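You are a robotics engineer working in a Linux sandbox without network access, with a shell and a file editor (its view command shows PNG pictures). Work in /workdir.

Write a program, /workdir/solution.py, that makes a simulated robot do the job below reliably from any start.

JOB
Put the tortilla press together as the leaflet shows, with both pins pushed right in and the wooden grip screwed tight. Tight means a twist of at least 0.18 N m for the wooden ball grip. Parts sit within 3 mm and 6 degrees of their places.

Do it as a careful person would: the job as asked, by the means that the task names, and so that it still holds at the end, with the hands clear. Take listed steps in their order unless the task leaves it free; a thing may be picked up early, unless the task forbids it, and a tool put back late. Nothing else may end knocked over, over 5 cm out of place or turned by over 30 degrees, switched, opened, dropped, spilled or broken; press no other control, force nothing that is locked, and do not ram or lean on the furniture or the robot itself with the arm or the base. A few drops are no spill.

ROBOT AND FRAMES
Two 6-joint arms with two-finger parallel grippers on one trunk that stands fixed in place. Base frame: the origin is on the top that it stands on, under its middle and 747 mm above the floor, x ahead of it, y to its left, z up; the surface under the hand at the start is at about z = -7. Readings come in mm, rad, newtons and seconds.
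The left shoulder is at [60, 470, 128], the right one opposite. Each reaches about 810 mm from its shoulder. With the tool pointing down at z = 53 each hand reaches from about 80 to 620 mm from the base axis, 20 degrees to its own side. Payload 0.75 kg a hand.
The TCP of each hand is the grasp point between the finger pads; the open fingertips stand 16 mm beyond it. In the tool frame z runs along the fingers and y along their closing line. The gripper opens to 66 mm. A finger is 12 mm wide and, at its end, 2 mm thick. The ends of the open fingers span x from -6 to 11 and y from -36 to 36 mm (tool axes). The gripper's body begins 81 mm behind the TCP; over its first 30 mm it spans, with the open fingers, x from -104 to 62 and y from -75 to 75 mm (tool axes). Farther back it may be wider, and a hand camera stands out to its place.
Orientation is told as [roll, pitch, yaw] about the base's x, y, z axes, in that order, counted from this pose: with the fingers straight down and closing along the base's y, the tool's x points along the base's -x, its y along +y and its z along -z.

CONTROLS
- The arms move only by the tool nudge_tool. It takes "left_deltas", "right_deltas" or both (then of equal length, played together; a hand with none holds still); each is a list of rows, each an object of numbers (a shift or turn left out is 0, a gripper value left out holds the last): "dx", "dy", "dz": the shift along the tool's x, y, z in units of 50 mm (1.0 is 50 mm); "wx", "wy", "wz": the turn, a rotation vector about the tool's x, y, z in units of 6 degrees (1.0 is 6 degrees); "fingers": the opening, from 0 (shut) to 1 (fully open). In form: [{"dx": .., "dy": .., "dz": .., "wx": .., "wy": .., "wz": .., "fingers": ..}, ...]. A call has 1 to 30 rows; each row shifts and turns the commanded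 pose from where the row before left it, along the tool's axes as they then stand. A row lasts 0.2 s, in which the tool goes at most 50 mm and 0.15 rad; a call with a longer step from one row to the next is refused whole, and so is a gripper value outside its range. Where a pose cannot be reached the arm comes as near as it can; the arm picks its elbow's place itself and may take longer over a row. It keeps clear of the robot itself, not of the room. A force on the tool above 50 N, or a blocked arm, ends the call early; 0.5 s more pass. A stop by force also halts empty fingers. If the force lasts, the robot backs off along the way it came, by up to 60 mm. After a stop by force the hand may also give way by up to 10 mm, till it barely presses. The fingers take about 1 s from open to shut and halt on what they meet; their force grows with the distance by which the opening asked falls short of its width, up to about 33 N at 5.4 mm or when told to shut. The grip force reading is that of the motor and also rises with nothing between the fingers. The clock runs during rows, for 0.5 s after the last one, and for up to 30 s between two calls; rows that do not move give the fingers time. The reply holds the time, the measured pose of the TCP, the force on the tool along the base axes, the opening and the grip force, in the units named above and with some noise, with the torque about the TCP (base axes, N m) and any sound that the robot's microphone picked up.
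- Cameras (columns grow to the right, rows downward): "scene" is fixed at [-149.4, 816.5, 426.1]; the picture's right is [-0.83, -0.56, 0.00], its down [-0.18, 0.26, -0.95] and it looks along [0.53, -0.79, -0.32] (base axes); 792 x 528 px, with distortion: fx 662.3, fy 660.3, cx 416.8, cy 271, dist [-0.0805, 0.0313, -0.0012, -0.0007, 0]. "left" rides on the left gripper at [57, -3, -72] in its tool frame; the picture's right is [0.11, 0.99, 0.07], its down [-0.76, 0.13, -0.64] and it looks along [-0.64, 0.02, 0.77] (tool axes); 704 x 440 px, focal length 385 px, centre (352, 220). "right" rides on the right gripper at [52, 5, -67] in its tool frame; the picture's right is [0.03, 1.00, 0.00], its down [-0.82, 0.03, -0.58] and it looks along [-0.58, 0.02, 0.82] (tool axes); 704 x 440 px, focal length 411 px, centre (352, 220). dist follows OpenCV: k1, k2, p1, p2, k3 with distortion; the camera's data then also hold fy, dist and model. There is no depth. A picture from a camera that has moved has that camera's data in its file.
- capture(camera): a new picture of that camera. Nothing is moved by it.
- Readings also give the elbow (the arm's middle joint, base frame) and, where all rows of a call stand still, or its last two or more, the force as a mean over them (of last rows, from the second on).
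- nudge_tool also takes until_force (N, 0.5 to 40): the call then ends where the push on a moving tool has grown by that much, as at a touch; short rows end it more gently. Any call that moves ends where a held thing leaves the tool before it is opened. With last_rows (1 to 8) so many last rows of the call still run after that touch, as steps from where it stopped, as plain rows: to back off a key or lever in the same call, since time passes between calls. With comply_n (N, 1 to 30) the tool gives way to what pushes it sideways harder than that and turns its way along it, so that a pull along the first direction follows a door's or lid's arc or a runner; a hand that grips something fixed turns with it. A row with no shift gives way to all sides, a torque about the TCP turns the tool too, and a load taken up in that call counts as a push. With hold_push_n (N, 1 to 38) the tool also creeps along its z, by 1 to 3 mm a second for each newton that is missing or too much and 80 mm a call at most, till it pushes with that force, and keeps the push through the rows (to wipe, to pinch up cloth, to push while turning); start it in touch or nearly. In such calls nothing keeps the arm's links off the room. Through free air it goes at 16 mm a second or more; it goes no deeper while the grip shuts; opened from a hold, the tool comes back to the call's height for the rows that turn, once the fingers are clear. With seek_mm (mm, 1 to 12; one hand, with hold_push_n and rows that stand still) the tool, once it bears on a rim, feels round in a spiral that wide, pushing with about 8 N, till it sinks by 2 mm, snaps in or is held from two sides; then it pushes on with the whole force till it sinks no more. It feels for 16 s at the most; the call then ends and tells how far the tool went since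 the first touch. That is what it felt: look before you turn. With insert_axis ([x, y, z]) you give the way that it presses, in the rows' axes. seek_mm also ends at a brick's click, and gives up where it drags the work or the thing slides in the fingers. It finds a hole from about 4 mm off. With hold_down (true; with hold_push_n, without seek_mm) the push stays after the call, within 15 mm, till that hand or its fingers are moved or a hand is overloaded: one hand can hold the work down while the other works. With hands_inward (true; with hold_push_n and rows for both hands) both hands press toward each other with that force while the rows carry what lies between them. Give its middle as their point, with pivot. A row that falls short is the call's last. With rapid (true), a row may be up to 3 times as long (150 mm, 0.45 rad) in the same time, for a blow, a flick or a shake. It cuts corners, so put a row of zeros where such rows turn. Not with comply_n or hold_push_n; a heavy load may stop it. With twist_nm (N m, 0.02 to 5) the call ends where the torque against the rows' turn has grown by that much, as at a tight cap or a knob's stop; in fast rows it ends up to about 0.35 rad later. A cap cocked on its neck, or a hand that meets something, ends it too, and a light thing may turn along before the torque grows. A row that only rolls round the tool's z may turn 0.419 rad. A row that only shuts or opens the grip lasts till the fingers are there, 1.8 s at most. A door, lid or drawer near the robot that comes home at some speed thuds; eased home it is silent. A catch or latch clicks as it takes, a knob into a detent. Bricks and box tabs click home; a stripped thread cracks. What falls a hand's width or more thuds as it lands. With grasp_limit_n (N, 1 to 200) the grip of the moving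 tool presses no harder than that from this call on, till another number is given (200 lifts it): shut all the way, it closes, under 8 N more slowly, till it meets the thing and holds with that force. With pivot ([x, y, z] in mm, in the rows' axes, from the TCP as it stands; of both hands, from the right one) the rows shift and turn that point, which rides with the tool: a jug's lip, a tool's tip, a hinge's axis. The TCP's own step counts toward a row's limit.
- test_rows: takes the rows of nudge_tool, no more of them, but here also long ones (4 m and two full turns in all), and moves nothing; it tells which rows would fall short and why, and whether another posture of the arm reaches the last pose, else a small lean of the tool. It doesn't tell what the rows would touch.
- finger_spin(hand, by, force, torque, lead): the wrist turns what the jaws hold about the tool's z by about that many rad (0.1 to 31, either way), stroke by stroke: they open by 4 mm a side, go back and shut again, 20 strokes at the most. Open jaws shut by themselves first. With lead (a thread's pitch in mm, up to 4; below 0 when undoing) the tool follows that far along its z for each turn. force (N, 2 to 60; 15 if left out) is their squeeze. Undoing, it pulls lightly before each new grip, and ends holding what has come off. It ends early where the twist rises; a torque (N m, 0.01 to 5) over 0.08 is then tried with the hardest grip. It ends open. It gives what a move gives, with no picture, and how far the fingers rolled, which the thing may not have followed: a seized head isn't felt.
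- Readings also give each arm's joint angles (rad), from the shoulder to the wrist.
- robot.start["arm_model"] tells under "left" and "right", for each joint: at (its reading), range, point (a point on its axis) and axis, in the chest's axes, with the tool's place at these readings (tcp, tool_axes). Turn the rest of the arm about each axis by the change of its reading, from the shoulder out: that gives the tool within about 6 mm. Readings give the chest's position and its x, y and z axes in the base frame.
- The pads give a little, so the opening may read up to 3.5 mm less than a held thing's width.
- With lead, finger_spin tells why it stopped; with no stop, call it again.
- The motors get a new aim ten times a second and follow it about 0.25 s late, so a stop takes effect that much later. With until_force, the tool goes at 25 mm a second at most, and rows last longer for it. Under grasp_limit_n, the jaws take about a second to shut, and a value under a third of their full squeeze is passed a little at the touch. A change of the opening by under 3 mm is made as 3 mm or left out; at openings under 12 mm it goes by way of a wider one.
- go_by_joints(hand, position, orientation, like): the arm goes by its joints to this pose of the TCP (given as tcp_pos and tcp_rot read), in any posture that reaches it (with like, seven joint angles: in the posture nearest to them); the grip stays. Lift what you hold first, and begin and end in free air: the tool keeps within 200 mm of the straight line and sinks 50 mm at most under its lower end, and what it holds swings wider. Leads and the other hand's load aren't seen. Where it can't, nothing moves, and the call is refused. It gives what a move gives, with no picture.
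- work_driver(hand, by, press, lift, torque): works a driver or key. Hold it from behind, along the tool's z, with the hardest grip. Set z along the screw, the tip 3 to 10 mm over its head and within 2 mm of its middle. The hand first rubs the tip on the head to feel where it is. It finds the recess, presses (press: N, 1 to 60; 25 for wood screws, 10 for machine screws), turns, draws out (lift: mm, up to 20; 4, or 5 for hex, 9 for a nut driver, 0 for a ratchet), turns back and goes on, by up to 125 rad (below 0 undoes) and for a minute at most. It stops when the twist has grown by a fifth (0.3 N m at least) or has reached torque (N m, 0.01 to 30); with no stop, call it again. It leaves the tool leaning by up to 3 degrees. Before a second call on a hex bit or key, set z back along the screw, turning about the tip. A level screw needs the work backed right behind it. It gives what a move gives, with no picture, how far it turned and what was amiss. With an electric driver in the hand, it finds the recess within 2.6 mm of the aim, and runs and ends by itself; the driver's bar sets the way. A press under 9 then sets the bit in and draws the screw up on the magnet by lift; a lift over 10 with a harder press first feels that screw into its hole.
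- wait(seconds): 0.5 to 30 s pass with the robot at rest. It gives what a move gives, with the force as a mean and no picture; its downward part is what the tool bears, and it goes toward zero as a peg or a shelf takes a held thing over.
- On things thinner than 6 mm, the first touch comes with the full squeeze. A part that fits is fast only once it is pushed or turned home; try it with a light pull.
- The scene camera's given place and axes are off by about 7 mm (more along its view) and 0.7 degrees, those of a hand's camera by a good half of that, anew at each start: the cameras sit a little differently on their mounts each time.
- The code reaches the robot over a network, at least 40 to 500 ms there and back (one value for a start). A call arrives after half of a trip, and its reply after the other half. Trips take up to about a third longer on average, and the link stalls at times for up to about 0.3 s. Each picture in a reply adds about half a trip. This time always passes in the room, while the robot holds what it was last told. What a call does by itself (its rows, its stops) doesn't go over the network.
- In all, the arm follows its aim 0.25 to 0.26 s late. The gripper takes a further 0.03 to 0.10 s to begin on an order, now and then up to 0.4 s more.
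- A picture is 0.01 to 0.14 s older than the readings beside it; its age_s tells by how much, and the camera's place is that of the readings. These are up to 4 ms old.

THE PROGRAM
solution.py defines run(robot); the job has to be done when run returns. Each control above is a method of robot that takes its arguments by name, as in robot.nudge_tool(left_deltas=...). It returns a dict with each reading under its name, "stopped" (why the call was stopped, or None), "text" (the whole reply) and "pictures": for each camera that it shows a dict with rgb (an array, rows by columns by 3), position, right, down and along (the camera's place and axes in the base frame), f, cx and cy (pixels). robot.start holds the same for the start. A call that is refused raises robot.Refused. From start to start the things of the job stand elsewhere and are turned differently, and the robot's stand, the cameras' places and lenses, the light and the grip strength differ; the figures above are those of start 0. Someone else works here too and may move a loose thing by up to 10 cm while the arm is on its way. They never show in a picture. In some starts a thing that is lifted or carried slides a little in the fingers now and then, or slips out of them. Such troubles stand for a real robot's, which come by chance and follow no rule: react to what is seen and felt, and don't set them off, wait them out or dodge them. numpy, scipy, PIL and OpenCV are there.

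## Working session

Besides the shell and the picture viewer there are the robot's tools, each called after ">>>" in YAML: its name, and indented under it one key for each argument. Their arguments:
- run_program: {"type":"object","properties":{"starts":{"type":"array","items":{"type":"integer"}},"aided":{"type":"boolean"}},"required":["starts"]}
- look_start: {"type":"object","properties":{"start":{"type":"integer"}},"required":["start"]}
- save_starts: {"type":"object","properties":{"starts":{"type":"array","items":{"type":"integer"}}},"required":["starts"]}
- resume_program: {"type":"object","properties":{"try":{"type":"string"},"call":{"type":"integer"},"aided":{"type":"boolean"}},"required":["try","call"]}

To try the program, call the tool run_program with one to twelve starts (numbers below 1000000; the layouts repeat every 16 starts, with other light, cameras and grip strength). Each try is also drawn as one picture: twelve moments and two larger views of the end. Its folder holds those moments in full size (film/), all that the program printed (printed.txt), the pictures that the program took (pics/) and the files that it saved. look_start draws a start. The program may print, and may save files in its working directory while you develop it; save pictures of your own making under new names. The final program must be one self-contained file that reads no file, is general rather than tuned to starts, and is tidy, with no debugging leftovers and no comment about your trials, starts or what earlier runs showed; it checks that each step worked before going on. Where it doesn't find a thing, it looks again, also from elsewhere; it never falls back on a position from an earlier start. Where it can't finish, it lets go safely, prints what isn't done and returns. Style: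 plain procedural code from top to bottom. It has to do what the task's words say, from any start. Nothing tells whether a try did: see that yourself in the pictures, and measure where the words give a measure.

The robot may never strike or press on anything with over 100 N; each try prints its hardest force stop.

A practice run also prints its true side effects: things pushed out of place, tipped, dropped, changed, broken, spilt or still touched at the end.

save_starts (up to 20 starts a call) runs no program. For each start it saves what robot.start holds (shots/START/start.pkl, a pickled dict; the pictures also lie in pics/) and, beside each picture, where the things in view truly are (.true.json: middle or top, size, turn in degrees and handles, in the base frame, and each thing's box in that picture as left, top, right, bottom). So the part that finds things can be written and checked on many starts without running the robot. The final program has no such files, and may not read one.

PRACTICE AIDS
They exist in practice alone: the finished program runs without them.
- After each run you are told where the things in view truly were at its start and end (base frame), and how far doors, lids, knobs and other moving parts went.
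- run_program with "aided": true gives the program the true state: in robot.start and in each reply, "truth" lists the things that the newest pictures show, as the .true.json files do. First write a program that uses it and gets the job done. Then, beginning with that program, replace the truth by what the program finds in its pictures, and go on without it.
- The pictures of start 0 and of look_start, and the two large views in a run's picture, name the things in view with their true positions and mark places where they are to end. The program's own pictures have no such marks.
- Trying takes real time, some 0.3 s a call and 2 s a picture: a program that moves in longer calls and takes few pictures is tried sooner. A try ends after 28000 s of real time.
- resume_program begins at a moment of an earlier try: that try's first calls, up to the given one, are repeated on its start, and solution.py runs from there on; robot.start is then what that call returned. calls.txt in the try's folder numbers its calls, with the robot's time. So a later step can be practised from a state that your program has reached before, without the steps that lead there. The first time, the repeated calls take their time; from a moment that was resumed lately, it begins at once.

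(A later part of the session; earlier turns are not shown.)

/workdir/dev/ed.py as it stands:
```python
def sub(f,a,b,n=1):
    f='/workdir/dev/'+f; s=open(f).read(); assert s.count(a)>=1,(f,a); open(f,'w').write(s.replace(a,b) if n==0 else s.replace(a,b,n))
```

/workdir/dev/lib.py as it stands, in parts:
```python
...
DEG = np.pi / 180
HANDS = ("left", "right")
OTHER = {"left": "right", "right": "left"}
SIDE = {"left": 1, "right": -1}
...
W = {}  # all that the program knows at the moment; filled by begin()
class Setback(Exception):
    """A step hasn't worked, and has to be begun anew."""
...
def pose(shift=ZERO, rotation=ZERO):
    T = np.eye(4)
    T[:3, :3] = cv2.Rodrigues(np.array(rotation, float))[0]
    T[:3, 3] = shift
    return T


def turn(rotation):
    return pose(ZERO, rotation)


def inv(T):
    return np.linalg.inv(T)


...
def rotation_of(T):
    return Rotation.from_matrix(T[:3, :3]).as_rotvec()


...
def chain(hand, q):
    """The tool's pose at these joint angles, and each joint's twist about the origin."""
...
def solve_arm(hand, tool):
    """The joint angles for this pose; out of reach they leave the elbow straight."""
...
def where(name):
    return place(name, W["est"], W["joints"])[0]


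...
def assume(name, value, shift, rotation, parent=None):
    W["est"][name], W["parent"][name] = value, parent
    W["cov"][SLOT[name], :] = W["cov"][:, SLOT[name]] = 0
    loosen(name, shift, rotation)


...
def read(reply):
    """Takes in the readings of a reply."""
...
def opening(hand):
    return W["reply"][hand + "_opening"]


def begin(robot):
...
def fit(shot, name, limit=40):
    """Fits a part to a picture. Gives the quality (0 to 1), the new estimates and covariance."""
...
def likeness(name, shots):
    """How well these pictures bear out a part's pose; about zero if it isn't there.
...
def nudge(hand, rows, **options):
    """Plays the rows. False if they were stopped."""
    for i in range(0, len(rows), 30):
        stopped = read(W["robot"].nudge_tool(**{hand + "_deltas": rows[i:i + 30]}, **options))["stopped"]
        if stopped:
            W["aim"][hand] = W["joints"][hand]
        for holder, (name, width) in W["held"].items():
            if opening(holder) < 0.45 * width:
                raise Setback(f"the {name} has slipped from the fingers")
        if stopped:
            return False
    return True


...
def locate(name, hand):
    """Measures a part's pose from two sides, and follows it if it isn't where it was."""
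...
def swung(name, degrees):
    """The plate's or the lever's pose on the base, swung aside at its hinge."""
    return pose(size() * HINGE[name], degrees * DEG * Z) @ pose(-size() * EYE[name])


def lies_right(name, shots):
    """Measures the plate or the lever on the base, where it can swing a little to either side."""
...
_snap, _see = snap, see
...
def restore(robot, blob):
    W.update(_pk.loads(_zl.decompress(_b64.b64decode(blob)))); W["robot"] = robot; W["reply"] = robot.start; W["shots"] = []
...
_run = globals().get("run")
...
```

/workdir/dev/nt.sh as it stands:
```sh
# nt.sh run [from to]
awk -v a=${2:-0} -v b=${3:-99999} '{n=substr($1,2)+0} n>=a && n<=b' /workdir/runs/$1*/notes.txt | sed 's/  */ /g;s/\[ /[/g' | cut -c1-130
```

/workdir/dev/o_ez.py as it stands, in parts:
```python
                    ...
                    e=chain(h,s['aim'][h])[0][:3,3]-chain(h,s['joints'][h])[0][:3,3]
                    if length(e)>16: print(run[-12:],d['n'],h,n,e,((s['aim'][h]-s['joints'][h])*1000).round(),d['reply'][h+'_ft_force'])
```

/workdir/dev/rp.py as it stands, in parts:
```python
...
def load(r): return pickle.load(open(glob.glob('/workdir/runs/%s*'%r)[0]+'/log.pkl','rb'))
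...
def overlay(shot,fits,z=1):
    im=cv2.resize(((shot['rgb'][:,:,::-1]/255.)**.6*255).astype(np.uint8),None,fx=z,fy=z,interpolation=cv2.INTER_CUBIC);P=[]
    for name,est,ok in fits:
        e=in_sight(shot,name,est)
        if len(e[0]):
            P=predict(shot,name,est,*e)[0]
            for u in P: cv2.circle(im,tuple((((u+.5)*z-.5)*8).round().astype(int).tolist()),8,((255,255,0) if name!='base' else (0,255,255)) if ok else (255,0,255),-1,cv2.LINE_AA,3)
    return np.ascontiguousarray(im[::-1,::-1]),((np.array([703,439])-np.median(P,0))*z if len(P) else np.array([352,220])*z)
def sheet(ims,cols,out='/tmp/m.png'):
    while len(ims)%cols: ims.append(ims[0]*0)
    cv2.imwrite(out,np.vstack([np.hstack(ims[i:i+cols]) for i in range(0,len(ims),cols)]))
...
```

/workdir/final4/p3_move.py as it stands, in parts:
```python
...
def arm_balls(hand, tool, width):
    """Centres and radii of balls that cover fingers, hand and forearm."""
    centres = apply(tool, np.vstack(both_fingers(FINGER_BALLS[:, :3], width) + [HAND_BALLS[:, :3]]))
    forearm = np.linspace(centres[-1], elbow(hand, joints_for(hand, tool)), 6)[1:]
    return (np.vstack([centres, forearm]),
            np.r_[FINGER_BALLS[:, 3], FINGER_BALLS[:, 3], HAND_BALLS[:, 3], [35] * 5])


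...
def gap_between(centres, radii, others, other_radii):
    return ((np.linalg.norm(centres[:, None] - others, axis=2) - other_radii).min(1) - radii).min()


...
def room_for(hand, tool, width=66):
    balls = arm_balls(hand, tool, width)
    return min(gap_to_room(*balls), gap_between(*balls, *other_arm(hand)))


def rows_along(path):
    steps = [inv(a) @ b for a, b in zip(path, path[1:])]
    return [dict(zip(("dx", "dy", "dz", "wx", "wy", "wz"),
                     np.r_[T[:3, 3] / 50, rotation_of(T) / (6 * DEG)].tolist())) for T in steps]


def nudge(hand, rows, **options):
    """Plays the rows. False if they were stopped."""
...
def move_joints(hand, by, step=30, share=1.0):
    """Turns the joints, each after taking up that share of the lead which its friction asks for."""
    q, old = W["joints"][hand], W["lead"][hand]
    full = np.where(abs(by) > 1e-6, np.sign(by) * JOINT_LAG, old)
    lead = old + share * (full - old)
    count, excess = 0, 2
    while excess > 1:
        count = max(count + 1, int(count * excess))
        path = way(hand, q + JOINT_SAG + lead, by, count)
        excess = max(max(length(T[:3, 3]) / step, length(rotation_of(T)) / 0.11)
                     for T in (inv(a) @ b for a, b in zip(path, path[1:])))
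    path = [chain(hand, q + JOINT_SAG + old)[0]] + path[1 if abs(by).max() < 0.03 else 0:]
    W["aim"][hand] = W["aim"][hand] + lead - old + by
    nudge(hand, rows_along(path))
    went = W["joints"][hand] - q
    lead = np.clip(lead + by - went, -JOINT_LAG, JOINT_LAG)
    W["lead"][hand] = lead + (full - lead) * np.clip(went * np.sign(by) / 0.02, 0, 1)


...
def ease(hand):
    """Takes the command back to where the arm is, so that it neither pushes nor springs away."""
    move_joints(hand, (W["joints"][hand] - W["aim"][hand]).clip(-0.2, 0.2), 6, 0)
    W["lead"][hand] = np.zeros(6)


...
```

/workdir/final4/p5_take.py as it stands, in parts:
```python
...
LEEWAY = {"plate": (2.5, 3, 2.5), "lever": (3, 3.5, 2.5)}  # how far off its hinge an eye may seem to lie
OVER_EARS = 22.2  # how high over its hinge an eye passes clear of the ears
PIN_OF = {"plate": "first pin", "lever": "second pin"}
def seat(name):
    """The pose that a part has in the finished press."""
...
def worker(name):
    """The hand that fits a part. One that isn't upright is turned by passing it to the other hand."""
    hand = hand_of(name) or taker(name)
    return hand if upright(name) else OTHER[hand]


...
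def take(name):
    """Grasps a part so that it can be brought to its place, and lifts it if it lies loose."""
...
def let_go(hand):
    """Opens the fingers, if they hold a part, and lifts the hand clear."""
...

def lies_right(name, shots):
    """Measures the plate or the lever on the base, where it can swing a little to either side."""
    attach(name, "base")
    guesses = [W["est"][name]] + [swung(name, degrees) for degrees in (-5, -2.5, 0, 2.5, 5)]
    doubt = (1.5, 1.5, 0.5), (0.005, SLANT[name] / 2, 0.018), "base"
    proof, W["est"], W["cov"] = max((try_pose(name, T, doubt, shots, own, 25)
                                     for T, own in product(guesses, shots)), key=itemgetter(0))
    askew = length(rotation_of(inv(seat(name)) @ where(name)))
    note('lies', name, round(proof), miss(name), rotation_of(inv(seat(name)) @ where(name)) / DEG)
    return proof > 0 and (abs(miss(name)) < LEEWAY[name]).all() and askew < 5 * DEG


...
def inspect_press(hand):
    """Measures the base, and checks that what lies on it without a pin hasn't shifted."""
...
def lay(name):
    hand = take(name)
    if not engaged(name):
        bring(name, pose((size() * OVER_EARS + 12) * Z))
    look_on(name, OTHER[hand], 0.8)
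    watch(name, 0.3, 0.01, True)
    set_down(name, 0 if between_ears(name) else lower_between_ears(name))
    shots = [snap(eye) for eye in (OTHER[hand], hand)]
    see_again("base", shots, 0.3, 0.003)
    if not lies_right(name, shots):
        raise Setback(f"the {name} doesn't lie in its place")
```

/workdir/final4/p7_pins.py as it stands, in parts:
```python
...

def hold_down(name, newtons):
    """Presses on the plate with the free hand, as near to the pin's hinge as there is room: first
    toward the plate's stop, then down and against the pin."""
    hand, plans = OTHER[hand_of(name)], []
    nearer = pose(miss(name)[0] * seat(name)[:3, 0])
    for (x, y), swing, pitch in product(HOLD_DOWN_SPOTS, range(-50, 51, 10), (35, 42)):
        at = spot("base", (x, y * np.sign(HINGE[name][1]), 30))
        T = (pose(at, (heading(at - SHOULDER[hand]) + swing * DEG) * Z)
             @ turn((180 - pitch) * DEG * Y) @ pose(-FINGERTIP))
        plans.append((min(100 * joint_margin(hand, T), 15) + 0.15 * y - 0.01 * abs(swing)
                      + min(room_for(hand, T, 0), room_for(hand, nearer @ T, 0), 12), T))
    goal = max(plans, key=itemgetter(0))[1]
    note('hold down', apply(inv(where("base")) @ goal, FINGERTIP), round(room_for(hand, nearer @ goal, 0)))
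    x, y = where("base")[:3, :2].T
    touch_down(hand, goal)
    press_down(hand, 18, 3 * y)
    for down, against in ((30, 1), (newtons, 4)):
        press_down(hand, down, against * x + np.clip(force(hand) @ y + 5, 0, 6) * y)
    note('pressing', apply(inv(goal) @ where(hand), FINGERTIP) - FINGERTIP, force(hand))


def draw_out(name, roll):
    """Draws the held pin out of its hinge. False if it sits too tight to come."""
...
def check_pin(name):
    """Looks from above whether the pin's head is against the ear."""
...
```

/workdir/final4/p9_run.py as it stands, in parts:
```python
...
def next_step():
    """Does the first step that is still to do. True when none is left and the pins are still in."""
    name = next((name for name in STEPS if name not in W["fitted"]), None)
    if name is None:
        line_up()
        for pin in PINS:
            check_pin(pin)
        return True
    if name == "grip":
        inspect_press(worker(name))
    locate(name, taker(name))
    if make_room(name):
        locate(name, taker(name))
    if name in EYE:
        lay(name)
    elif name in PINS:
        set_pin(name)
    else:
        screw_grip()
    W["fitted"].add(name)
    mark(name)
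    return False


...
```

```bash
cd /workdir/dev; cat > o_sh.py <<'E'
from rp import *
import re
for run in sorted(glob.glob('/workdir/runs/06[03]*')+glob.glob('/workdir/runs/0[45][0-9]*')):
    try: T=open(run+'/notes.txt').read()
    except Exception: continue
    m=re.findall(r'\[(\d+)\] ! (\w+) hand out of reach.*?would meet (.*?); short by ([\d.]+) mm and ([\d.]+)',T)
    if m: print(run[-12:],' '.join('%s%s:%s%s'%(a,b[0],'B' if 'body' in c else 'A',d) for a,b,c,d,e in m[:9]),len(m))
E
python3 o_sh.py | tail -32; python3 - <<'E'
import json,glob
for n in (370,373,375,376,378,379,380,397,398):
    for p in glob.glob('/workdir/runs/062_start408/pics/%d_*.json'%n): print(p[-14:],json.load(open(p))['position'])
E
```

```text
/041_start82 346r:B15.0 347r:B16.0 349r:B4.0 350r:B4.0 360r:B3.0 373r:B4.0 374r:B5.0 397r:B4.0 398r:B4.0 121
/042_start88 339l:A18.0 340r:A11.0 2
044_start104 351l:A24.0 1
044_start107 51r:A29.0 54r:A32.0 57l:A4.0 3
044_start108 33r:B8.0 43r:B4.0 2
/044_start97 284l:A26.0 285r:A14.0 2
045_start156 109l:A4.0 127l:A4.0 128l:A5.0 145l:A5.0 163l:A6.0 174l:A3.0 181l:A6.0 191l:A3.0 199l:A5.0 13
046_start172 657r:B6.0 659r:B8.0 681r:B10.0 683r:B6.0 724l:B20.0 5
048_start136 355l:A31.0 356l:A15.0 357r:A6.0 358r:A9.0 4
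055_start360 316l:A13.0 1
060_start385 390l:A22.0 391r:A14.0 2
060_start389 435l:B4.0 1
/370_left.json [334.5, 42.6, 163.2]
375_right.json [152.6, -107.6, 190.1]
/376_left.json [346.7, 35.0, 166.2]
378_right.json [121.8, -60.4, 217.3]
/379_left.json [346.7, 35.0, 166.2]
397_right.json [121.8, -60.4, 217.3]
/398_left.json [349.8, 30.9, 129.3]
```

```bash
cd /workdir/dev; cat ../runs/0[56]*/notes.txt | grep -B0 -A1 'lies lever' | grep -B1 '== lever t' | grep lies | awk '{print $4}' | sort -n | tr '\n' ' '; echo; cat ../runs/0[56]*/notes.txt | grep -A1 'lies plate' | grep -B1 '== plate t' | grep lies | awk '{print $4}' | sort -n | tr '\n' ' '; echo; cat ../runs/0[456]*/notes.txt | grep 'lies lever' | awk '{print $4}' | sort -n | uniq -c | awk '{printf "%s:%s ",$2,$1}'; echo
cat > o_408.py <<'E'
from rp import *
from rp import _snap,_see,_cp
import json,os
lib.see=_see
r='/workdir/runs/062_start408'
calls=[int(l.split()[0]) for l in open(r+'/calls.txt') if 'capture' in l]
pics=dict(zip(calls,sorted([p for p in glob.glob(r+'/pics/*.png') if not os.path.basename(p).startswith('000_')],key=lambda p:int(os.path.basename(p).split('_')[0]))))
L=load('063_start408'); st=[d for d in L if d.get('tag')=='lever'][0]['state']; rep=[d for d in L if d['call']=='capture'][-1]['reply']
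class R:
    start=L[0]['start']
    def capture(s,camera): return {'pictures':{camera:s.pic}}
R=R(); begin(R); mount={h:W['est'][h+' camera'].copy() for h in HANDS}
def pic(*ns,op={}):
    J=[]
    for n in ns:
        p=pics[n]; h='left' if 'left' in p else 'right'; j=json.load(open(p[:-4]+'.json')); j['rgb']=cv2.imread(p)[:,:,::-1]
        C=pose(j['position'],rotation_of(np.array([j['right'],j['down'],j['along']]).T))
        W['joints']={**W['joints'],h:solve_arm(h,C@inv(mount[h]))}; J.append((h,j))
        if len(ns)==1: W['joints'][OTHER[h]]=solve_arm(OTHER[h],pose((300,400*SIDE[OTHER[h]],170),np.pi*Y))
    W['reply']={h+'_opening':op.get(h,66) for h in HANDS}; S=[]
    for h,j in J: R.pic=j; S.append(_snap(h))
    return S
def fresh(S,b=(284,39,-96)):
    z=where('base')[2,3]; assume('base',pose((b[0],b[1],z),b[2]*DEG*Z),(6,6,1),(.002,.002,.02))
    for s in S+S: _see(s,'base')
    assume('lever',swung('lever',0),1,.01,'base'); assume('plate',swung('plate',0),1,.01,'base')
W.update(_cp.deepcopy(st)); W['robot']=R
CASES=[('292',pic(292,293,op={'right':27})),('305',pic(305)+pic(307)),('364',pic(364,365,op={'left':27})),('474',pic(474)),('478',pic(478)+pic(480)),('533',pic(533)+pic(535))]
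if __name__=='__main__':
  lib.note=print; ims=[]
  for t,S in CASES:
    W.update(_cp.deepcopy(st)); fresh(S); print(t,lies_right('lever',S),[round(likeness('lever',[s]),1) for s in S],[round(fit(s,'lever')[0],2) for s in S])
    if t in('364','478'): ims+=[overlay(s,[(n,W['est'],1) for n in('base','lever')])[0] for s in S]
  sheet(ims,2)
E
python3 o_408.py
```

```text
13 13 14 14 15 15 16 17 17 17 17 17 18 18 18 18 19 19 19 20 20 20 21 22 22 22 22 23 23 23 23 24 24 
26 28 28 30 31 32 32 32 33 33 33 33 33 33 33 33 34 34 34 35 35 35 35 35 35 35 35 35 36 37 37 38 39 43 
0:15 True:128 1:7 3:1 4:1 5:1 6:2 11:2 12:3 13:5 14:14 15:12 16:10 17:20 18:23 19:33 20:42 21:34 22:40 23:46 24:56 25:47 26:27 27:29 28:21 29:25 30:22 31:14 32:10 33:14 34:10 35:5 36:5 37:2 38:5 39:2 40:2 
lies lever 4 [ 0.  -1.2 -0.1] [0.  0.  3.2]
292 True [np.float64(-4.0), np.float64(8.2)] [0.1, 0.39]
lies lever 4 [-3.5 -3.   0.1] [-0.1 -1.3  1.4]
305 False [np.float64(-2.5), np.float64(6.2)] [0.14, 0.24]
lies lever 9 [-0.7 -0.4  0.1] [ 0.4 -1.5  0.2]
364 True [np.float64(3.2), np.float64(5.5)] [0.27, 0.3]
lies lever 4 [-1.1 -0.5 -0. ] [0.  0.7 0.3]
474 True [np.float64(3.9)] [0.25]
lies lever 0 [ 0. -0.  0.] [0. 0. 0.]
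478 False [np.float64(-1.3), np.float64(-2.3)] [0.17, 0.17]
lies lever 4 [-1.7 -0.6 -0.6] [-0.2 -1.1 -0.5]
533 True [np.float64(1.0), np.float64(3.3)] [0.18, 0.2]
```

View /tmp/m.png

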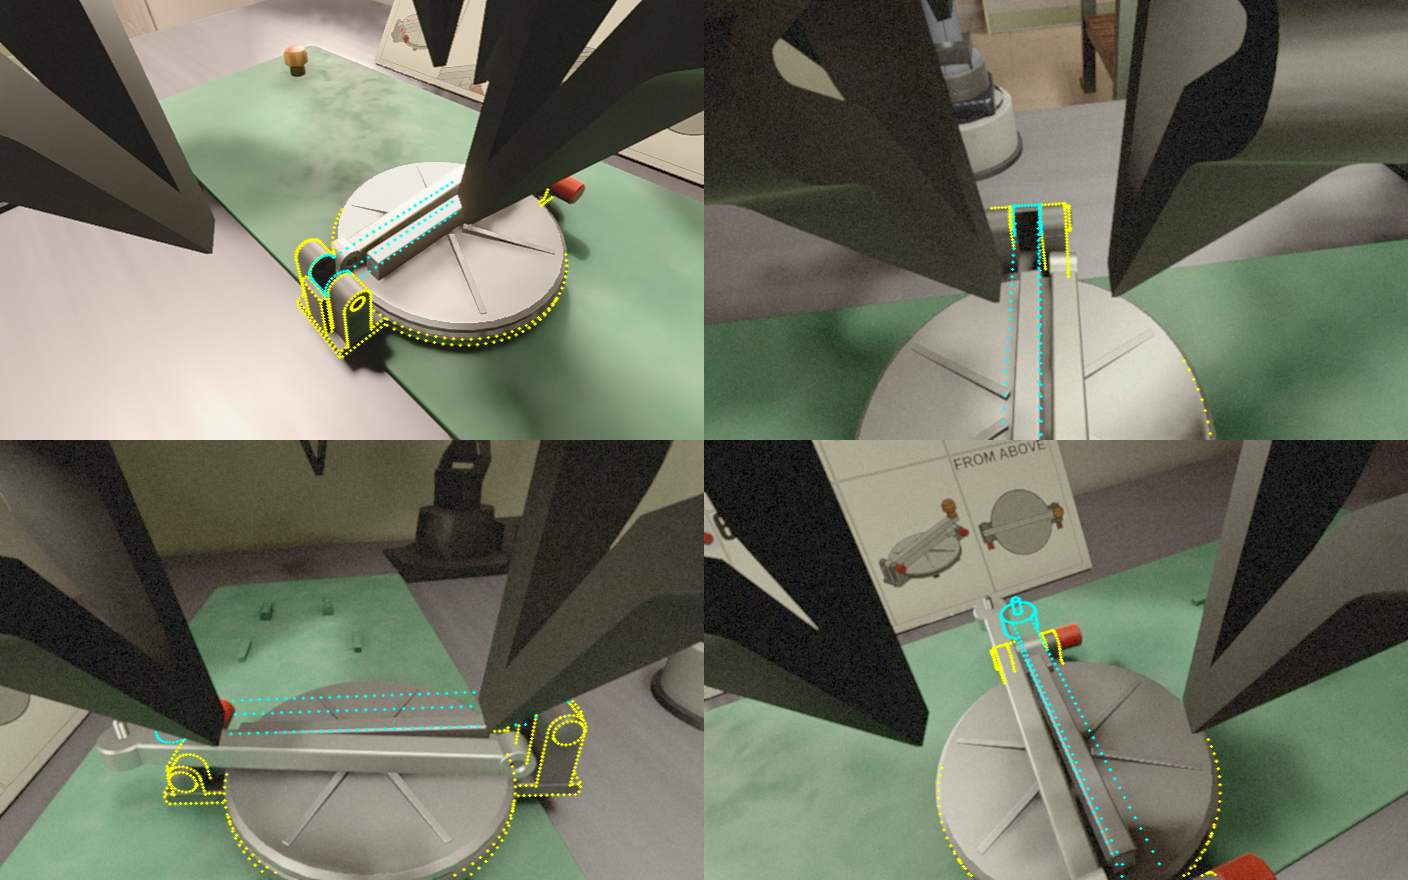

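```bash
cd /workdir/dev; grep -E 'lies lever ([0-9]|1[012]) ' ../runs/0[456]*/notes.txt | sed 's/..\/runs\///;s/\/notes.txt//' | awk '{printf "%s=%s ",$1,$4}'; echo; grep -hE 'lies plate' ../runs/0[456]*/notes.txt | awk '{print $4}' | sort -n | uniq -c | awk '{printf "%s:%s ",$2,$1}' | cut -c1-150; echo; sed -n 38,76p p3_move.py; cat > o_sh2.py <<'E'
from rp import *
from rp import _cp
import re
def rd(p,r): return pose(p,Rotation.from_euler('xyz',r).as_rotvec())@turn(np.pi*Y)
for run in ('042_start88','044_start104','044_start107','044_start97','045_start156','048_start136','055_start360','060_start385'):
    L=load(run); o=[]
    for d in L:
        if 'state' in d: W.update(_cp.deepcopy(d['state'])); tag=d.get('tag') or tag if 'tag' in dir() else ''
        if 'other arm; short' in d.get('text',''):
            W['reply']=d; W['joints']={h:solve_arm(h,rd(d[h+'_tcp_pos'],d[h+'_tcp_rot'])) for h in HANDS}
            o.append('%d %s %.0f'%(d['n'],tag,room_for('left',where('left'),opening('left'))))
    print(run,o[:5])
W.update([d for d in load('063_start408') if d.get('tag')=='lever'][0]['state']); W['reply']={'left_opening':13,'right_opening':66}
W['joints']={'left':solve_arm('left',rd([297.2,40,96.6],[-.089,0,3.067])),'right':solve_arm('right',rd([170.8,-5.9,160.8],[-.066,-.241,.96]))}
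print(room_for('left',where('left'),13), gap_between(*arm_balls('left',chain('left',W['joints']['left'])[0],13),*arm_balls('right',chain('right',W['joints']['right'])[0],66)))
E
python3 o_sh2.py
```

```text
042_start85:[318]=12 046_start117:[234]=12 047_start131:[373]=6 048_start135:[278]=11 049_start137:[1451]=12 049_start137:[1587]=0 049_start137:[1706]=4 049_start137:[1711]=0 049_start137:[1794]=0 049_start137:[1798]=1 049_start137:[1892]=0 049_start137:[1896]=0 049_start137:[1956]=1 049_start137:[1960]=1 049_start137:[1991]=0 049_start137:[1995]=0 049_start137:[2085]=1 049_start137:[2089]=1 049_start137:[2183]=0 049_start137:[2187]=0 049_start137:[2279]=0 049_start137:[2283]=1 049_start137:[2357]=3 049_start137:[2362]=0 049_start137:[2395]=0 049_start137:[2400]=0 049_start137:[2523]=6 049_start137:[2527]=5 049_start137:[2645]=0 049_start137:[2649]=1 052_start318:[446]=0 060_start381:[395]=11 
True:176 18:1 22:2 23:2 24:1 25:5 26:11 27:18 28:19 29:26 30:17 31:32 32:29 33:32 34:47 35:42 36:41 37:20 38:39 39:34 40:32 41:32 42:23 43:22 44:14 45

def elbow(hand, q):
    return SHOULDER[hand] + apply(turn(q[0] * Z) @ turn(q[1] * Y), UPPER_ARM)


def arm_balls(hand, tool, width):
    """Centres and radii of balls that cover fingers, hand and forearm."""
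    centres = apply(tool, np.vstack(both_fingers(FINGER_BALLS[:, :3], width) + [HAND_BALLS[:, :3]]))
    forearm = np.linspace(centres[-1], elbow(hand, joints_for(hand, tool)), 6)[1:]
    return (np.vstack([centres, forearm]),
            np.r_[FINGER_BALLS[:, 3], FINGER_BALLS[:, 3], HAND_BALLS[:, 3], [35] * 5])


def gap_to(points, centres, radii):
    """The least gap between the balls and posts that reach up to the points."""
    apart = centres[:, None] - points
    apart[..., 2] = apart[..., 2].clip(0)
    return (np.linalg.norm(apart, axis=2).min(1, initial=999) - radii).min()


def gap_between(centres, radii, others, other_radii):
    return ((np.linalg.norm(centres[:, None] - others, axis=2) - other_radii).min(1) - radii).min()


def gap_to_room(centres, radii):
    """The least gap between the balls and the camera's pole, the wall and the leaflet."""
    gaps = [np.linalg.norm(centres[:, :2], axis=1) - 55, centres[:, 1] - WALL]
    if "board" in W:
        gaps.append(W["board size"][0] + 25 + 0.35 * centres[:, 2] - apply(inv(W["board"]), centres)[:, 0])
    return (np.array(gaps) - radii).min()


def other_arm(hand):
    return arm_balls(OTHER[hand], where(OTHER[hand]), opening(OTHER[hand]))


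def room_for(hand, tool, width=66):
    balls = arm_balls(hand, tool, width)
    return min(gap_to_room(*balls), gap_between(*balls, *other_arm(hand)))

042_start88 ['339 lever -4', '340 lever -4']
044_start104 ['351 lever -1']
044_start107 ['51 plate held 6', '54 plate held 5', '57 plate held 6']
044_start97 ['284 lever -5', '285 lever -5']
045_start156 ['109 plate held -14', '127 plate held -16', '128 plate held -16', '145 plate held -15', '163 plate held -15']
048_start136 ['355 lever -5', '356 lever -5', '357 lever -7', '358 lever -7']
055_start360 ['316 lever 1']
060_start385 ['390 lever -4', '391 lever -4']
17.31535007237926 18.571876774950198
```

```bash
cd /workdir/dev; sh nt.sh 047_start131 365 400 | cut -c1-100 | head -14; sh nt.sh 052_start318 440 480 | cut -c1-100 | head -18; python3 rp.py .5 047_start131:371-373 052_start318:444-446
```

```text
[367] set down [-0.7 -0.2 3.1] [0.3 1.1 0.7]
[368] at stop [0.1 -0.8 3.2] [4.8 -1.5 -1.1]
[373] not seen 372 base 0.00
[373] lies lever 6 [-0.8 2.1 -0.5] [0. 0.4 -0.3]
[373] == lever t=620
[379] located second pin True [-1.4 -1. -2.6] [-0. -0. 1.] [0.46, 0.37]
[388] closed on second pin -1.40 [-0. -0. 1.1]
[389] == second pin held t=652
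[391] push [-30.1 -0.1 -0.1] 11 [264.9 26. -113.8]
[393] push [-30. 0.1 -0.1] 10 [264.8 26.4 -114.3]
[395] push [-30. 0.2 -0. ] 11 [265.1 28.6 -115.6]
[395] hold down [-47.6 -40.2 31.7] 13
[446] not seen 446 base 0.17
[446] located base True [0.5 -1.1 5.3] [0. 0. 1.] [0.2, 0.21]
[446] lies lever 0 [-2. -2.9 0.8] [0. -0.9 -1. ]
[446] lies plate 22 [5.4 0.6 -3.4] [-0.2 0.6 -1.6]
[446] slid [325.8 -22.4 72.5]
[450] located grip True [0.3 0.3 0.2] [0.1 -0.1 -1. ] [0.43, 0.34]
[459] closed on grip -0.10 [-1.2 0.2 0.1]
[461] == grip held t=834
[477] closed on grip -1.10 [0.4 1.3 1.1]
```

View /tmp/m.png

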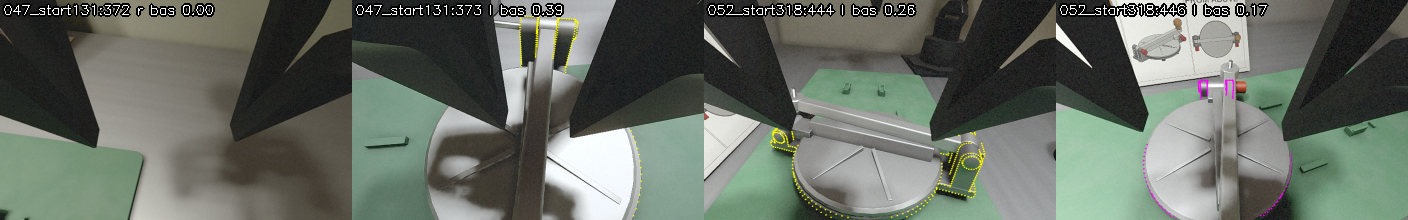

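```bash
cd /workdir/dev; cat > /tmp/e.py <<'E'
import sys; sys.path.insert(0,'/workdir/dev')
from ed import sub
sub('p3_move.py','''    W["aim"][hand] = W["aim"][hand] + lead - old + by
    nudge(hand, rows_along(path))
    went = W["joints"][hand] - q
''','''    wound_up = W["aim"][hand] - q
    W["aim"][hand] = W["aim"][hand] + lead - old + by
    if nudge(hand, rows_along(path)) and "out of reach" in W["reply"]["text"]:
        W["aim"][hand] = W["joints"][hand] + wound_up
    went = W["joints"][hand] - q
''')
sub('p3_move.py','''    """Turns the joints, each after taking up that share of the lead which its friction asks for."""''',
'''    """Turns the joints, each after taking up that share of the lead which its friction asks for.
    Where the rows are out of reach, the command goes no farther than the arm does."""''')
sub('p5_take.py','''OVER_EARS =''','''FAIR_PROOF = 8  # the likeness that the lever has to show; the plate's rib alone gives less
OVER_EARS =''')
sub('p5_take.py','def lies_right(name, shots):','def lies_right(name, shots, least=FAIR_PROOF):')
sub('p5_take.py','return proof > 0 and (abs','return proof > least and (abs')
sub('p5_take.py','''    if not lies_right(name, shots):
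        raise Setback(f"the {name} doesn't lie''','''    if not (lies_right(name, shots, 2 * FAIR_PROOF) or lies_right(name, locate("base", OTHER[hand]))):
        raise Setback(f"the {name} doesn't lie''')
sub('p7_pins.py','''def hold_down(name, newtons):
    """Presses on the plate with the free hand, as near to the pin's hinge as there is room: first
    toward the plate's stop, then down and against the pin."""''','''def hold_down(name, newtons, push=1):
    """Presses on the plate with the free hand, as near to the pin's hinge as there is room: first
    toward the plate's stop, then down and against the pin's push (1) or pull (-1)."""''')
sub('p7_pins.py','((30, 1), (newtons, 4))','((30, push), (newtons, 4 * push))')
open('p7_pins.py','a').write('''

def check_lever():
    """Checks that the lever hangs on its pin. A pin that has missed the eye is drawn out again."""
    name, eye = PIN_OF["lever"], worker("grip")
    if any(likeness("lever", inspect_press(hand)) > FAIR_PROOF for hand in (eye, OTHER[eye], eye)):
        return
    check_pin(name)
    hand = take(name)
    hold_down(name, 36, -1)
    if draw_out(name, 0):
        W["fitted"] -= {"lever", name}
    ease(OTHER[hand])
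    let_go(OTHER[hand])
    raise Setback(f"the {name} has missed the lever's eye")
''')
sub('p9_run.py','        inspect_press(worker(name))','        check_lever()')
E
python3 /tmp/e.py; python3 build.py
cat > t_408.py <<'E'

def trial(robot):
    global begin
    def begin(robot):
        restore(robot, BLOB); read(robot.start); W["aim"] = dict(W["joints"]); W["held"] = {}
        z = where("base")[2, 3]
        assume("base", pose((284, 39, z), -96 * DEG * Z), (5, 5, 1), (.002, .002, .02))
        if robot.start["t"] > 800:
            W["fitted"].add("second pin"); assume("second pin", inv(where("base")) @ seat("second pin"), 1, .01, "base")
        else:
            W["fitted"].remove("lever")
    global next_step
    step = next_step
    def next_step():
        had = "second pin" in W["fitted"]
        return step() or (not had and "second pin" in W["fitted"])
    _run(robot)
E
python3 build.py t_408.py 063_start408 lever
```

```text
resume at call 242
```

>>> resume_program:
  try: "062_start408"
  call: 474
  aided: true

```text
start 408: the program ran to its end; ended at 1322 s after 205 calls; force stops 0; side effects: none; picture: runs/071_start408/film.png
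truly, at the start (base frame, mm): tortilla press base middle [327.0, 37.0, 34.0], turned -104.0 degrees; press top plate middle [355.0, 254.0, 15.0], turned 113.0 degrees; hinge pin middle [262.0, -189.0, 12.0], turned 39.0 degrees; press lever middle [339.0, -143.0, 22.0], turned -96.0 degrees; hinge pin middle [386.0, -318.0, 12.0], turned -153.0 degrees; wooden ball grip middle [410.0, 366.0, 21.0], turned -96.0 degrees; green drying board middle [333.0, 22.0, 6.0], turned -92.0 degrees; tortilla press leaflet middle [602.0, 110.0, 126.0], turned -91.0 degrees
truly, at the end (base frame, mm): tortilla press base middle [284.0, 42.0, 34.0], turned -99.0 degrees; press top plate middle [298.0, 41.0, 35.0], turned -99.0 degrees; hinge pin middle [189.0, 47.0, 56.0], turned -98.0 degrees; press lever middle [290.0, 42.0, 59.0], turned -99.0 degrees; wooden ball grip middle [410.0, 367.0, 21.0], turned -96.0 degrees; green drying board middle [333.0, 23.0, 6.0], turned -92.0 degrees; tortilla press leaflet middle [602.0, 110.0, 126.0], turned -91.0 degrees
Setback: the second pin has missed the lever's eye.
The tortilla press is put together.
```

```bash
cd /workdir/dev; sh nt.sh 071 | grep -v ' push ' | cut -c1-110 | head -50
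```

```text
[248] located base True [1.8 -1.3 -0.1] [0. -0. 1.] [0.2, 0.26]
[248] lies lever 0 [1.2 -0. 0.1] [-0.2 0.9 0.1]
[248] lies plate 24 [4.1 -0. 1.1] [0.1 0.4 -3.3]
[248] == base known t=933
[252] located base True [0.2 0.4 -0.1] [0. -0. 1.] [0.2, 0.23]
[252] lies lever 0 [1.2 0. 0.1] [-0.2 0.9 0.1]
[252] lies plate 21 [3.6 0. 1.3] [0.4 0.6 -3. ]
[257] located base True [0.1 -1. -0.1] [-0. 0. 1.] [0.39, 0.35]
[257] lies lever 4 [0.7 0.9 -0.1] [0.1 0.1 0.6]
[257] lies plate 40 [-0.2 0.3 0.5] [0.1 -0.2 -0.3]
[262] located base True [0. 1. -0.] [-0. 0. 1.] [0.2, 0.23]
[262] lies lever 0 [0.8 0.9 -0.1] [0.1 0.1 0.6]
[262] lies plate 22 [4.3 0.1 1.2] [0.2 0.4 -3.4]
[265] checked second pin [-0.5 -0.2 0.2]
[275] closed on second pin -1.30 [0.9 -1.3 -0.5]
[276] == second pin held t=1005
[276] hold down [-34.1 -42.9 29.2] 20
[285] pressing [-2.8 -0.2 -0.7] [-10.5 -0.3 33.8]
[287] drawn [-16.7 0.8 0.8] [3. 11.6 -4.1]
[289] drawn [-36. 0. 2.] [2.6 9.3 -1.5]
[291] drawn [-58. 0.4 -2.5] [1.4 5.8 -1. ]
[293] == setback t=1039
[311] located base True [-1. 0.3 0.1] [-0. 0. 1.] [0.38, 0.32]
[311] lies plate 39 [0. -0. 0.4] [0. -0.2 -0.7]
[311] == base known t=1080
[321] located lever True [23.2 13.5 -8.2] [0.1 0.1 1. ] [0.41, 0.4, 0.33, 0.26]
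[333] blocked (7, 7) [0.2 -1. 8.2] [3.1 -6.7 7.1]
[352] blocked (2.5, 2.5) [1.1 -1.1 8.2] [3.8 -6.8 7.9]
[354] closed on lever 0.50 [-0.8 -0. 7.9]
[356] == lever held t=1182
[375] between [-1. 0.1 10.2]
[377] set down [-0.6 -0.6 1.4] [0.9 -2.8 -0.5]
[378] at stop [-1.9 -0.9 0.5] [3.7 -0.3 -0.9]
[383] lies lever 29 [-0.8 -0.4 -0.2] [0. -0.7 -0.1]
[383] == lever t=1220
[389] located second pin True [-0.9 1.6 -2.4] [0. 0. 1.] [0.28, 0.3]
[398] closed on second pin -1.20 [-0.5 0.2 0.7]
[400] == second pin held t=1255
[420] entered [3.6 -0.1 0.9]
[446] checked second pin [-0.4 -0.4 0. ]
[446] == second pin t=1316
[447] == end t=1322
[447] cpu 46 s
```

>>> resume_program:
  try: "062_start408"
  call: 365
  aided: true

```text
start 408: the program ran to its end; ended at 2039 s after 599 calls; force stops 0; side effects: none; picture: runs/072_start408/film.png
truly, at the start (base frame, mm): tortilla press base middle [327.0, 37.0, 34.0], turned -104.0 degrees; press top plate middle [355.0, 254.0, 15.0], turned 113.0 degrees; hinge pin middle [262.0, -189.0, 12.0], turned 39.0 degrees; press lever middle [339.0, -143.0, 22.0], turned -96.0 degrees; hinge pin middle [386.0, -318.0, 12.0], turned -153.0 degrees; wooden ball grip middle [410.0, 366.0, 21.0], turned -96.0 degrees; green drying board middle [333.0, 22.0, 6.0], turned -92.0 degrees; tortilla press leaflet middle [602.0, 110.0, 126.0], turned -91.0 degrees
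truly, at the end (base frame, mm): tortilla press base middle [284.0, 41.0, 34.0], turned -98.0 degrees; press top plate middle [297.0, 39.0, 35.0], turned -98.0 degrees; hinge pin middle [188.0, 44.0, 56.0], turned -97.0 degrees; press lever middle [289.0, 39.0, 59.0], turned -99.0 degrees; wooden ball grip middle [409.0, 367.0, 21.0], turned -96.0 degrees; green drying board middle [333.0, 23.0, 6.0], turned -92.0 degrees; tortilla press leaflet middle [602.0, 110.0, 126.0], turned -91.0 degrees
Setback: the lever doesn't lie in its place.
Setback: the lever doesn't lie in its place.
Setback: the lever doesn't lie in its place.
Setback: the lever doesn't lie in its place.
Setback: the lever is no longer where it was.
The tortilla press is put together.
```

```bash
cd /workdir/dev; sh nt.sh 072 | grep -v ' push \|base known\|lies plate' | cut -c1-100 | head -64; python3 rp.py .5 071:246-248,255-257
```

```text
[250] located base True [2.2 -2.8 -0. ] [0. -0. 1.] [0.19, 0.26]
[258] located lever True [21.8 17.4 -10.2] [0.1 0.1 1. ] [0.39, 0.39, 0.32, 0.29]
[269] blocked (7, 7) [0.9 -1.4 9.2] [4.4 -5. 5.7]
[286] blocked (2.5, 2.5) [0.4 -1.3 9.5] [2.8 -6.3 6.8]
[288] closed on lever 0.50 [-1. -1.8 9.5]
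[290] == lever held t=856
[297] ! right hand out of reach, approached as far as the arm can: row 4 (row 4: the arm would meet 
[306] between [-0.8 -0.8 7.4]
[318] lies lever 20 [0. 5.2 -0. ] [-0. -0.2 1.2]
[324] located base True [-0.2 2.8 -0. ] [-0. 0. 1.] [0.37, 0.36]
[324] lies lever 31 [0.3 5.9 -0.1] [-0.1 -0.7 1.4]
[324] == setback t=914
[333] located base True [0.2 -0.5 -0. ] [-0. 0. 1.] [0.38, 0.33]
[343] located lever True [0.5 -1.3 0.8] [-0. 0. 1.] [0.3, 0.35, 0.16, 0.3]
[354] closed on lever 0.50 [-1.1 -0.1 0.8]
[356] == lever held t=1006
[362] not seen 362 base 0.00
[363] ! right hand out of reach, approached as far as the arm can: row 5 (row 5: the arm would meet 
[366] ! left hand out of reach, approached as far as the arm can: row 1 (row 1: the arm would meet t
[383] between [-0.5 0.6 10.1]
[395] lies lever 10 [-0.5 -0.6 -0. ] [0. 1.4 0.7]
[401] located base True [0.5 1.6 0. ] [-0. 0. 1.] [0.39, 0.37]
[401] lies lever 0 [-0.5 -0.6 -0. ] [0.1 1.4 0.7]
[401] == setback t=1082
[411] located base True [0.4 -1.4 -0.1] [-0. 0. 1.] [0.23, 0.28]
[419] located lever False [0. 0. 0.] [-0. 0. 1.] [0.12, 0.17, 0.15, 0.07]
[435] located lever True [1.2 -2.8 -1.9] [0.1 0. 1. ] [0.35, 0.31, 0.39, 0.36]
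[445] closed on lever 0.50 [0.2 1. -0.4]
[447] == lever held t=1215
[454] ! right hand out of reach, approached as far as the arm can: row 8 (row 8: the arm would meet 
[457] ! left hand out of reach, approached as far as the arm can: row 2 (row 2: the arm would meet t
[474] between [-0.7 0.9 10.2]
[475] ! left hand out of reach, approached as far as the arm can: row 1 (row 1: the arm would meet t
[486] lies lever 7 [-1. 0. -0.9] [0. 2. 0.4]
[492] located base True [-0.7 1. -0. ] [-0. 0. 1.] [0.4, 0.38]
[492] lies lever 0 [-1. 0. -0.9] [0. 2. 0.3]
[492] == setback t=1291
[501] located base True [0.6 -1.5 -0. ] [-0. 0. 1.] [0.37, 0.33]
[511] located lever True [-4.5 -16.4 -39.5] [0. 0. 1.] [0.41, 0.0, 0.0, 0.0]
[519] located lever False [0. 0. 0.] [0. 0. 1.] [0.0, 0.0, 0.0, 0.02]
[535] located lever True [-1.9 -2.1 2. ] [0. 0. 1.] [0.3, 0.28, 0.28, 0.27]
[545] closed on lever 0.50 [0.1 -0.1 -0.1]
[547] == lever held t=1450
[557] ! left hand out of reach, approached as far as the arm can: row 3 (row 3: the arm would meet t
[574] between [-1.1 1.4 11.7]
[576] ! left hand out of reach, approached as far as the arm can: row 1 (row 1: the arm would meet t
[586] lies lever 7 [-0.2 -0.8 0.4] [0.3 1. -0.2]
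[592] located base True [-0.1 1.2 -0. ] [-0. 0. 1.] [0.39, 0.37]
[592] lies lever 0 [-0.2 -0.8 0.4] [0.3 1. -0.2]
[592] == setback t=1532
[602] located base True [1.1 -0.8 -0.1] [-0. -0. 1.] [0.23, 0.26]
[610] located lever True [-4. -21.8 -45.2] [0. -0. 1.] [0.4, 0.0, 0.07, 0.0]
[620] located lever False [0. 0. 0.] [0. -0. 1.] [0.0, 0.0, 0.0, 0.06]
[636] located lever True [5. 0.8 1.7] [-1. 0. 0.] [0.43, 0.37, 0.34, 0.28]
[646] closed on lever -0.10 [-0.8 -0.9 0.2]
[648] == lever held t=1682
[654] not seen 654 lever 0.10
[656] not seen 656 lever 0.10
[656] == setback t=1699
[673] located base True [-1. 0. 0.] [-0. -0. 1.] [0.39, 0.35]
[683] located lever True [4.3 1.4 -4.4] [-1. 0. 0.] [0.49, 0.39, 0.4, 0.3]
[694] closed on lever -0.10 [-0.2 -1.2 -0.9]
[696] == lever held t=1804
[710] closed on lever 0.50 [-0.4 -0.7 0.7]
```

View /tmp/m.png

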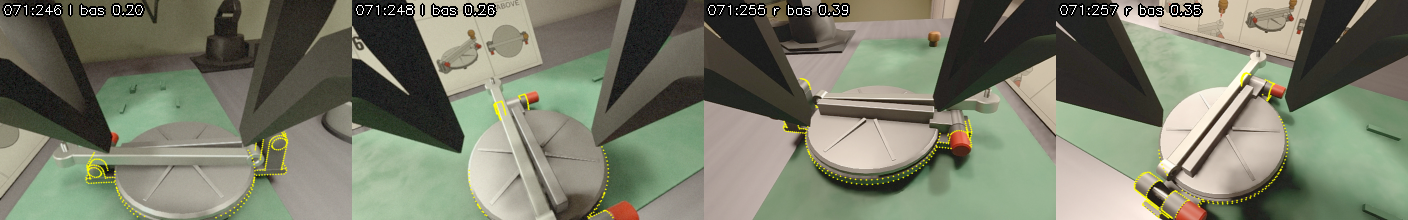

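```bash
cd /workdir/dev; cat > o_cmd.py <<'E'
from rp import *
import re
def rd(d,h): return pose(d[h+'_tcp_pos'],Rotation.from_euler('xyz',d[h+'_tcp_rot']).as_rotvec())@turn(np.pi*Y)
L=load(sys.argv[1]); a,b=int(sys.argv[2]),int(sys.argv[3])
last={h:rd(L[0]['start'],h) for h in HANDS}
for d in L:
    if d['call']=='capture' and a<=d['n']<=b:
        s=d['state']; h=d['kw']['camera']; print(d['n'],'cap',h[0],'aim',chain(h,s['aim'][h])[0][:3,3]-chain(h,s['joints'][h])[0][:3,3])
    if d['call']!='nudge_tool': continue
    for h in HANDS:
        T=rd(d,h)
        if h+'_deltas' in d['kw']:
            C=last[h]
            for r in d['kw'][h+'_deltas']: C=C@pose([50*r.get(k,0) for k in('dx','dy','dz')],[6*DEG*r.get(k,0) for k in('wx','wy','wz')])
            if a<=d['n']<=b: print(re.sub(' +',' ',' '.join(map(str,(d['n'],h[0],len(d['kw'][h+'_deltas']),'cmd',C[:3,3]-last[h][:3,3],'went',T[:3,3]-last[h][:3,3],np.round(d[h+'_ft_force']),d['stopped'] or '',re.findall('can: (.*)',d['text']))))))
        last[h]=T
E
python3 o_cmd.py 072 363 394
```

```text
363 r 5 cmd [-10.7 28.4 26.5] went [-8.7 22.9 18.1] [-1. -6. -2.] ['row 5 (row 5: the arm would meet the other arm; short by 10.0 mm and 0.105 rad)']
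364 cap r aim [-1.3  1.6 -3.5]
365 cap l aim [ 1.4  2.3 -7.9]
366 l 3 cmd [ -4.9 -4.9 -11.6] went [0. 0. 0.] [-0. -1. 0.] ['row 1 (row 1: the arm would meet the other arm; short by 5.0 mm and 0.0 rad)']
367 l 6 cmd [ 1.4 -4.1 -8.4] went [ 1.4 -1.1 -11.5] [-2. 6. -1.] []
368 l 2 cmd [-0.7 -1.6 -0.9] went [ 0.2 -0.7 -0.1] [-3. 6. -2.] []
369 l 1 cmd [-0.9 -1. -1. ] went [0. 0. 0.] [-2. 5. -2.] []
370 l 1 cmd [-0.9 -1. -1. ] went [0. 0. 0.] [-3. 6. -1.] []
371 l 1 cmd [-0.9 -1. -1. ] went [0. 0. 0.] [-3. 6. -2.] []
372 l 1 cmd [-0.9 -1. -1. ] went [0.1 0. 0. ] [-3. 5. -1.] []
373 l 1 cmd [-1. -1. -1.] went [0. 0. 0.] [-3. 6. -1.] []
374 l 1 cmd [-1. -1. -1.] went [0. 0. 0.] [-3. 6. -1.] []
375 l 1 cmd [-1. -1. -1.] went [0. 0. 0.] [-3. 5. -0.] []
376 l 1 cmd [-1. -1. -1.] went [0. 0. 0.] [-2. 6. -2.] []
377 l 1 cmd [-1. -1. -1.] went [0. 0. 0.] [-2. 6. -1.] []
378 l 1 cmd [-1. -1. -1.] went [0. 0. 0.] [-3. 6. -1.] []
379 l 8 cmd [ -1. -0.8 -13.4] went [0. 0. 0.] [-4. 6. -1.] []
380 l 8 cmd [ -1. -0.8 -13.4] went [-0.5 -0.3 -8. ] [-3. 6. -2.] []
381 l 4 cmd [-0.2 -0.7 -7.4] went [ 0.5 -0.3 -5.8] [-3. 4. -1.] []
382 cap r aim [-1.3  1.6 -3.5]
383 cap l aim [-12.  -11.6 -36.6]
384 l 3 cmd [-0.5 1. 4.9] went [-0.3 0.5 -2.9] [ 3. -9. -1.] []
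385 l 3 cmd [-0.7 -2.2 -9.7] went [ 1.4 -0.1 0.1] [-3. 2. -1.] []
386 l 3 cmd [-2.2 -1.7 -3.6] went [0. 0. 0.] [-2. 3. -1.] []
387 l 3 cmd [-2.5 -1.2 -4.2] went [0. 0.1 0. ] [-2. 4. -1.] []
388 l 3 cmd [-2.5 -1.3 -4.2] went [0. 0. 0.] [-2. 4. -1.] []
389 l 3 cmd [-2.5 -1.3 -4.2] went [0. 0. 0.] [-1. 3. -0.] []
390 l 3 cmd [-2.5 -1.3 -4.2] went [0. 0. 0.] [-3. 4. -1.] []
391 l 13 cmd [22.9 25. 57.6] went [22.6 25.2 49. ] [ 3. -7. -1.] []
392 l 2 cmd [0. 0. 0.] went [-0.3 0.1 1.4] [ 3. -6. 0.] []
393 l 5 cmd [ 0.2 -0. 53.3] went [ 1. 2.6 45.1] [ 0. 2. -8.] []
394 cap r aim [-2.5 -0.7 -6.5]
```

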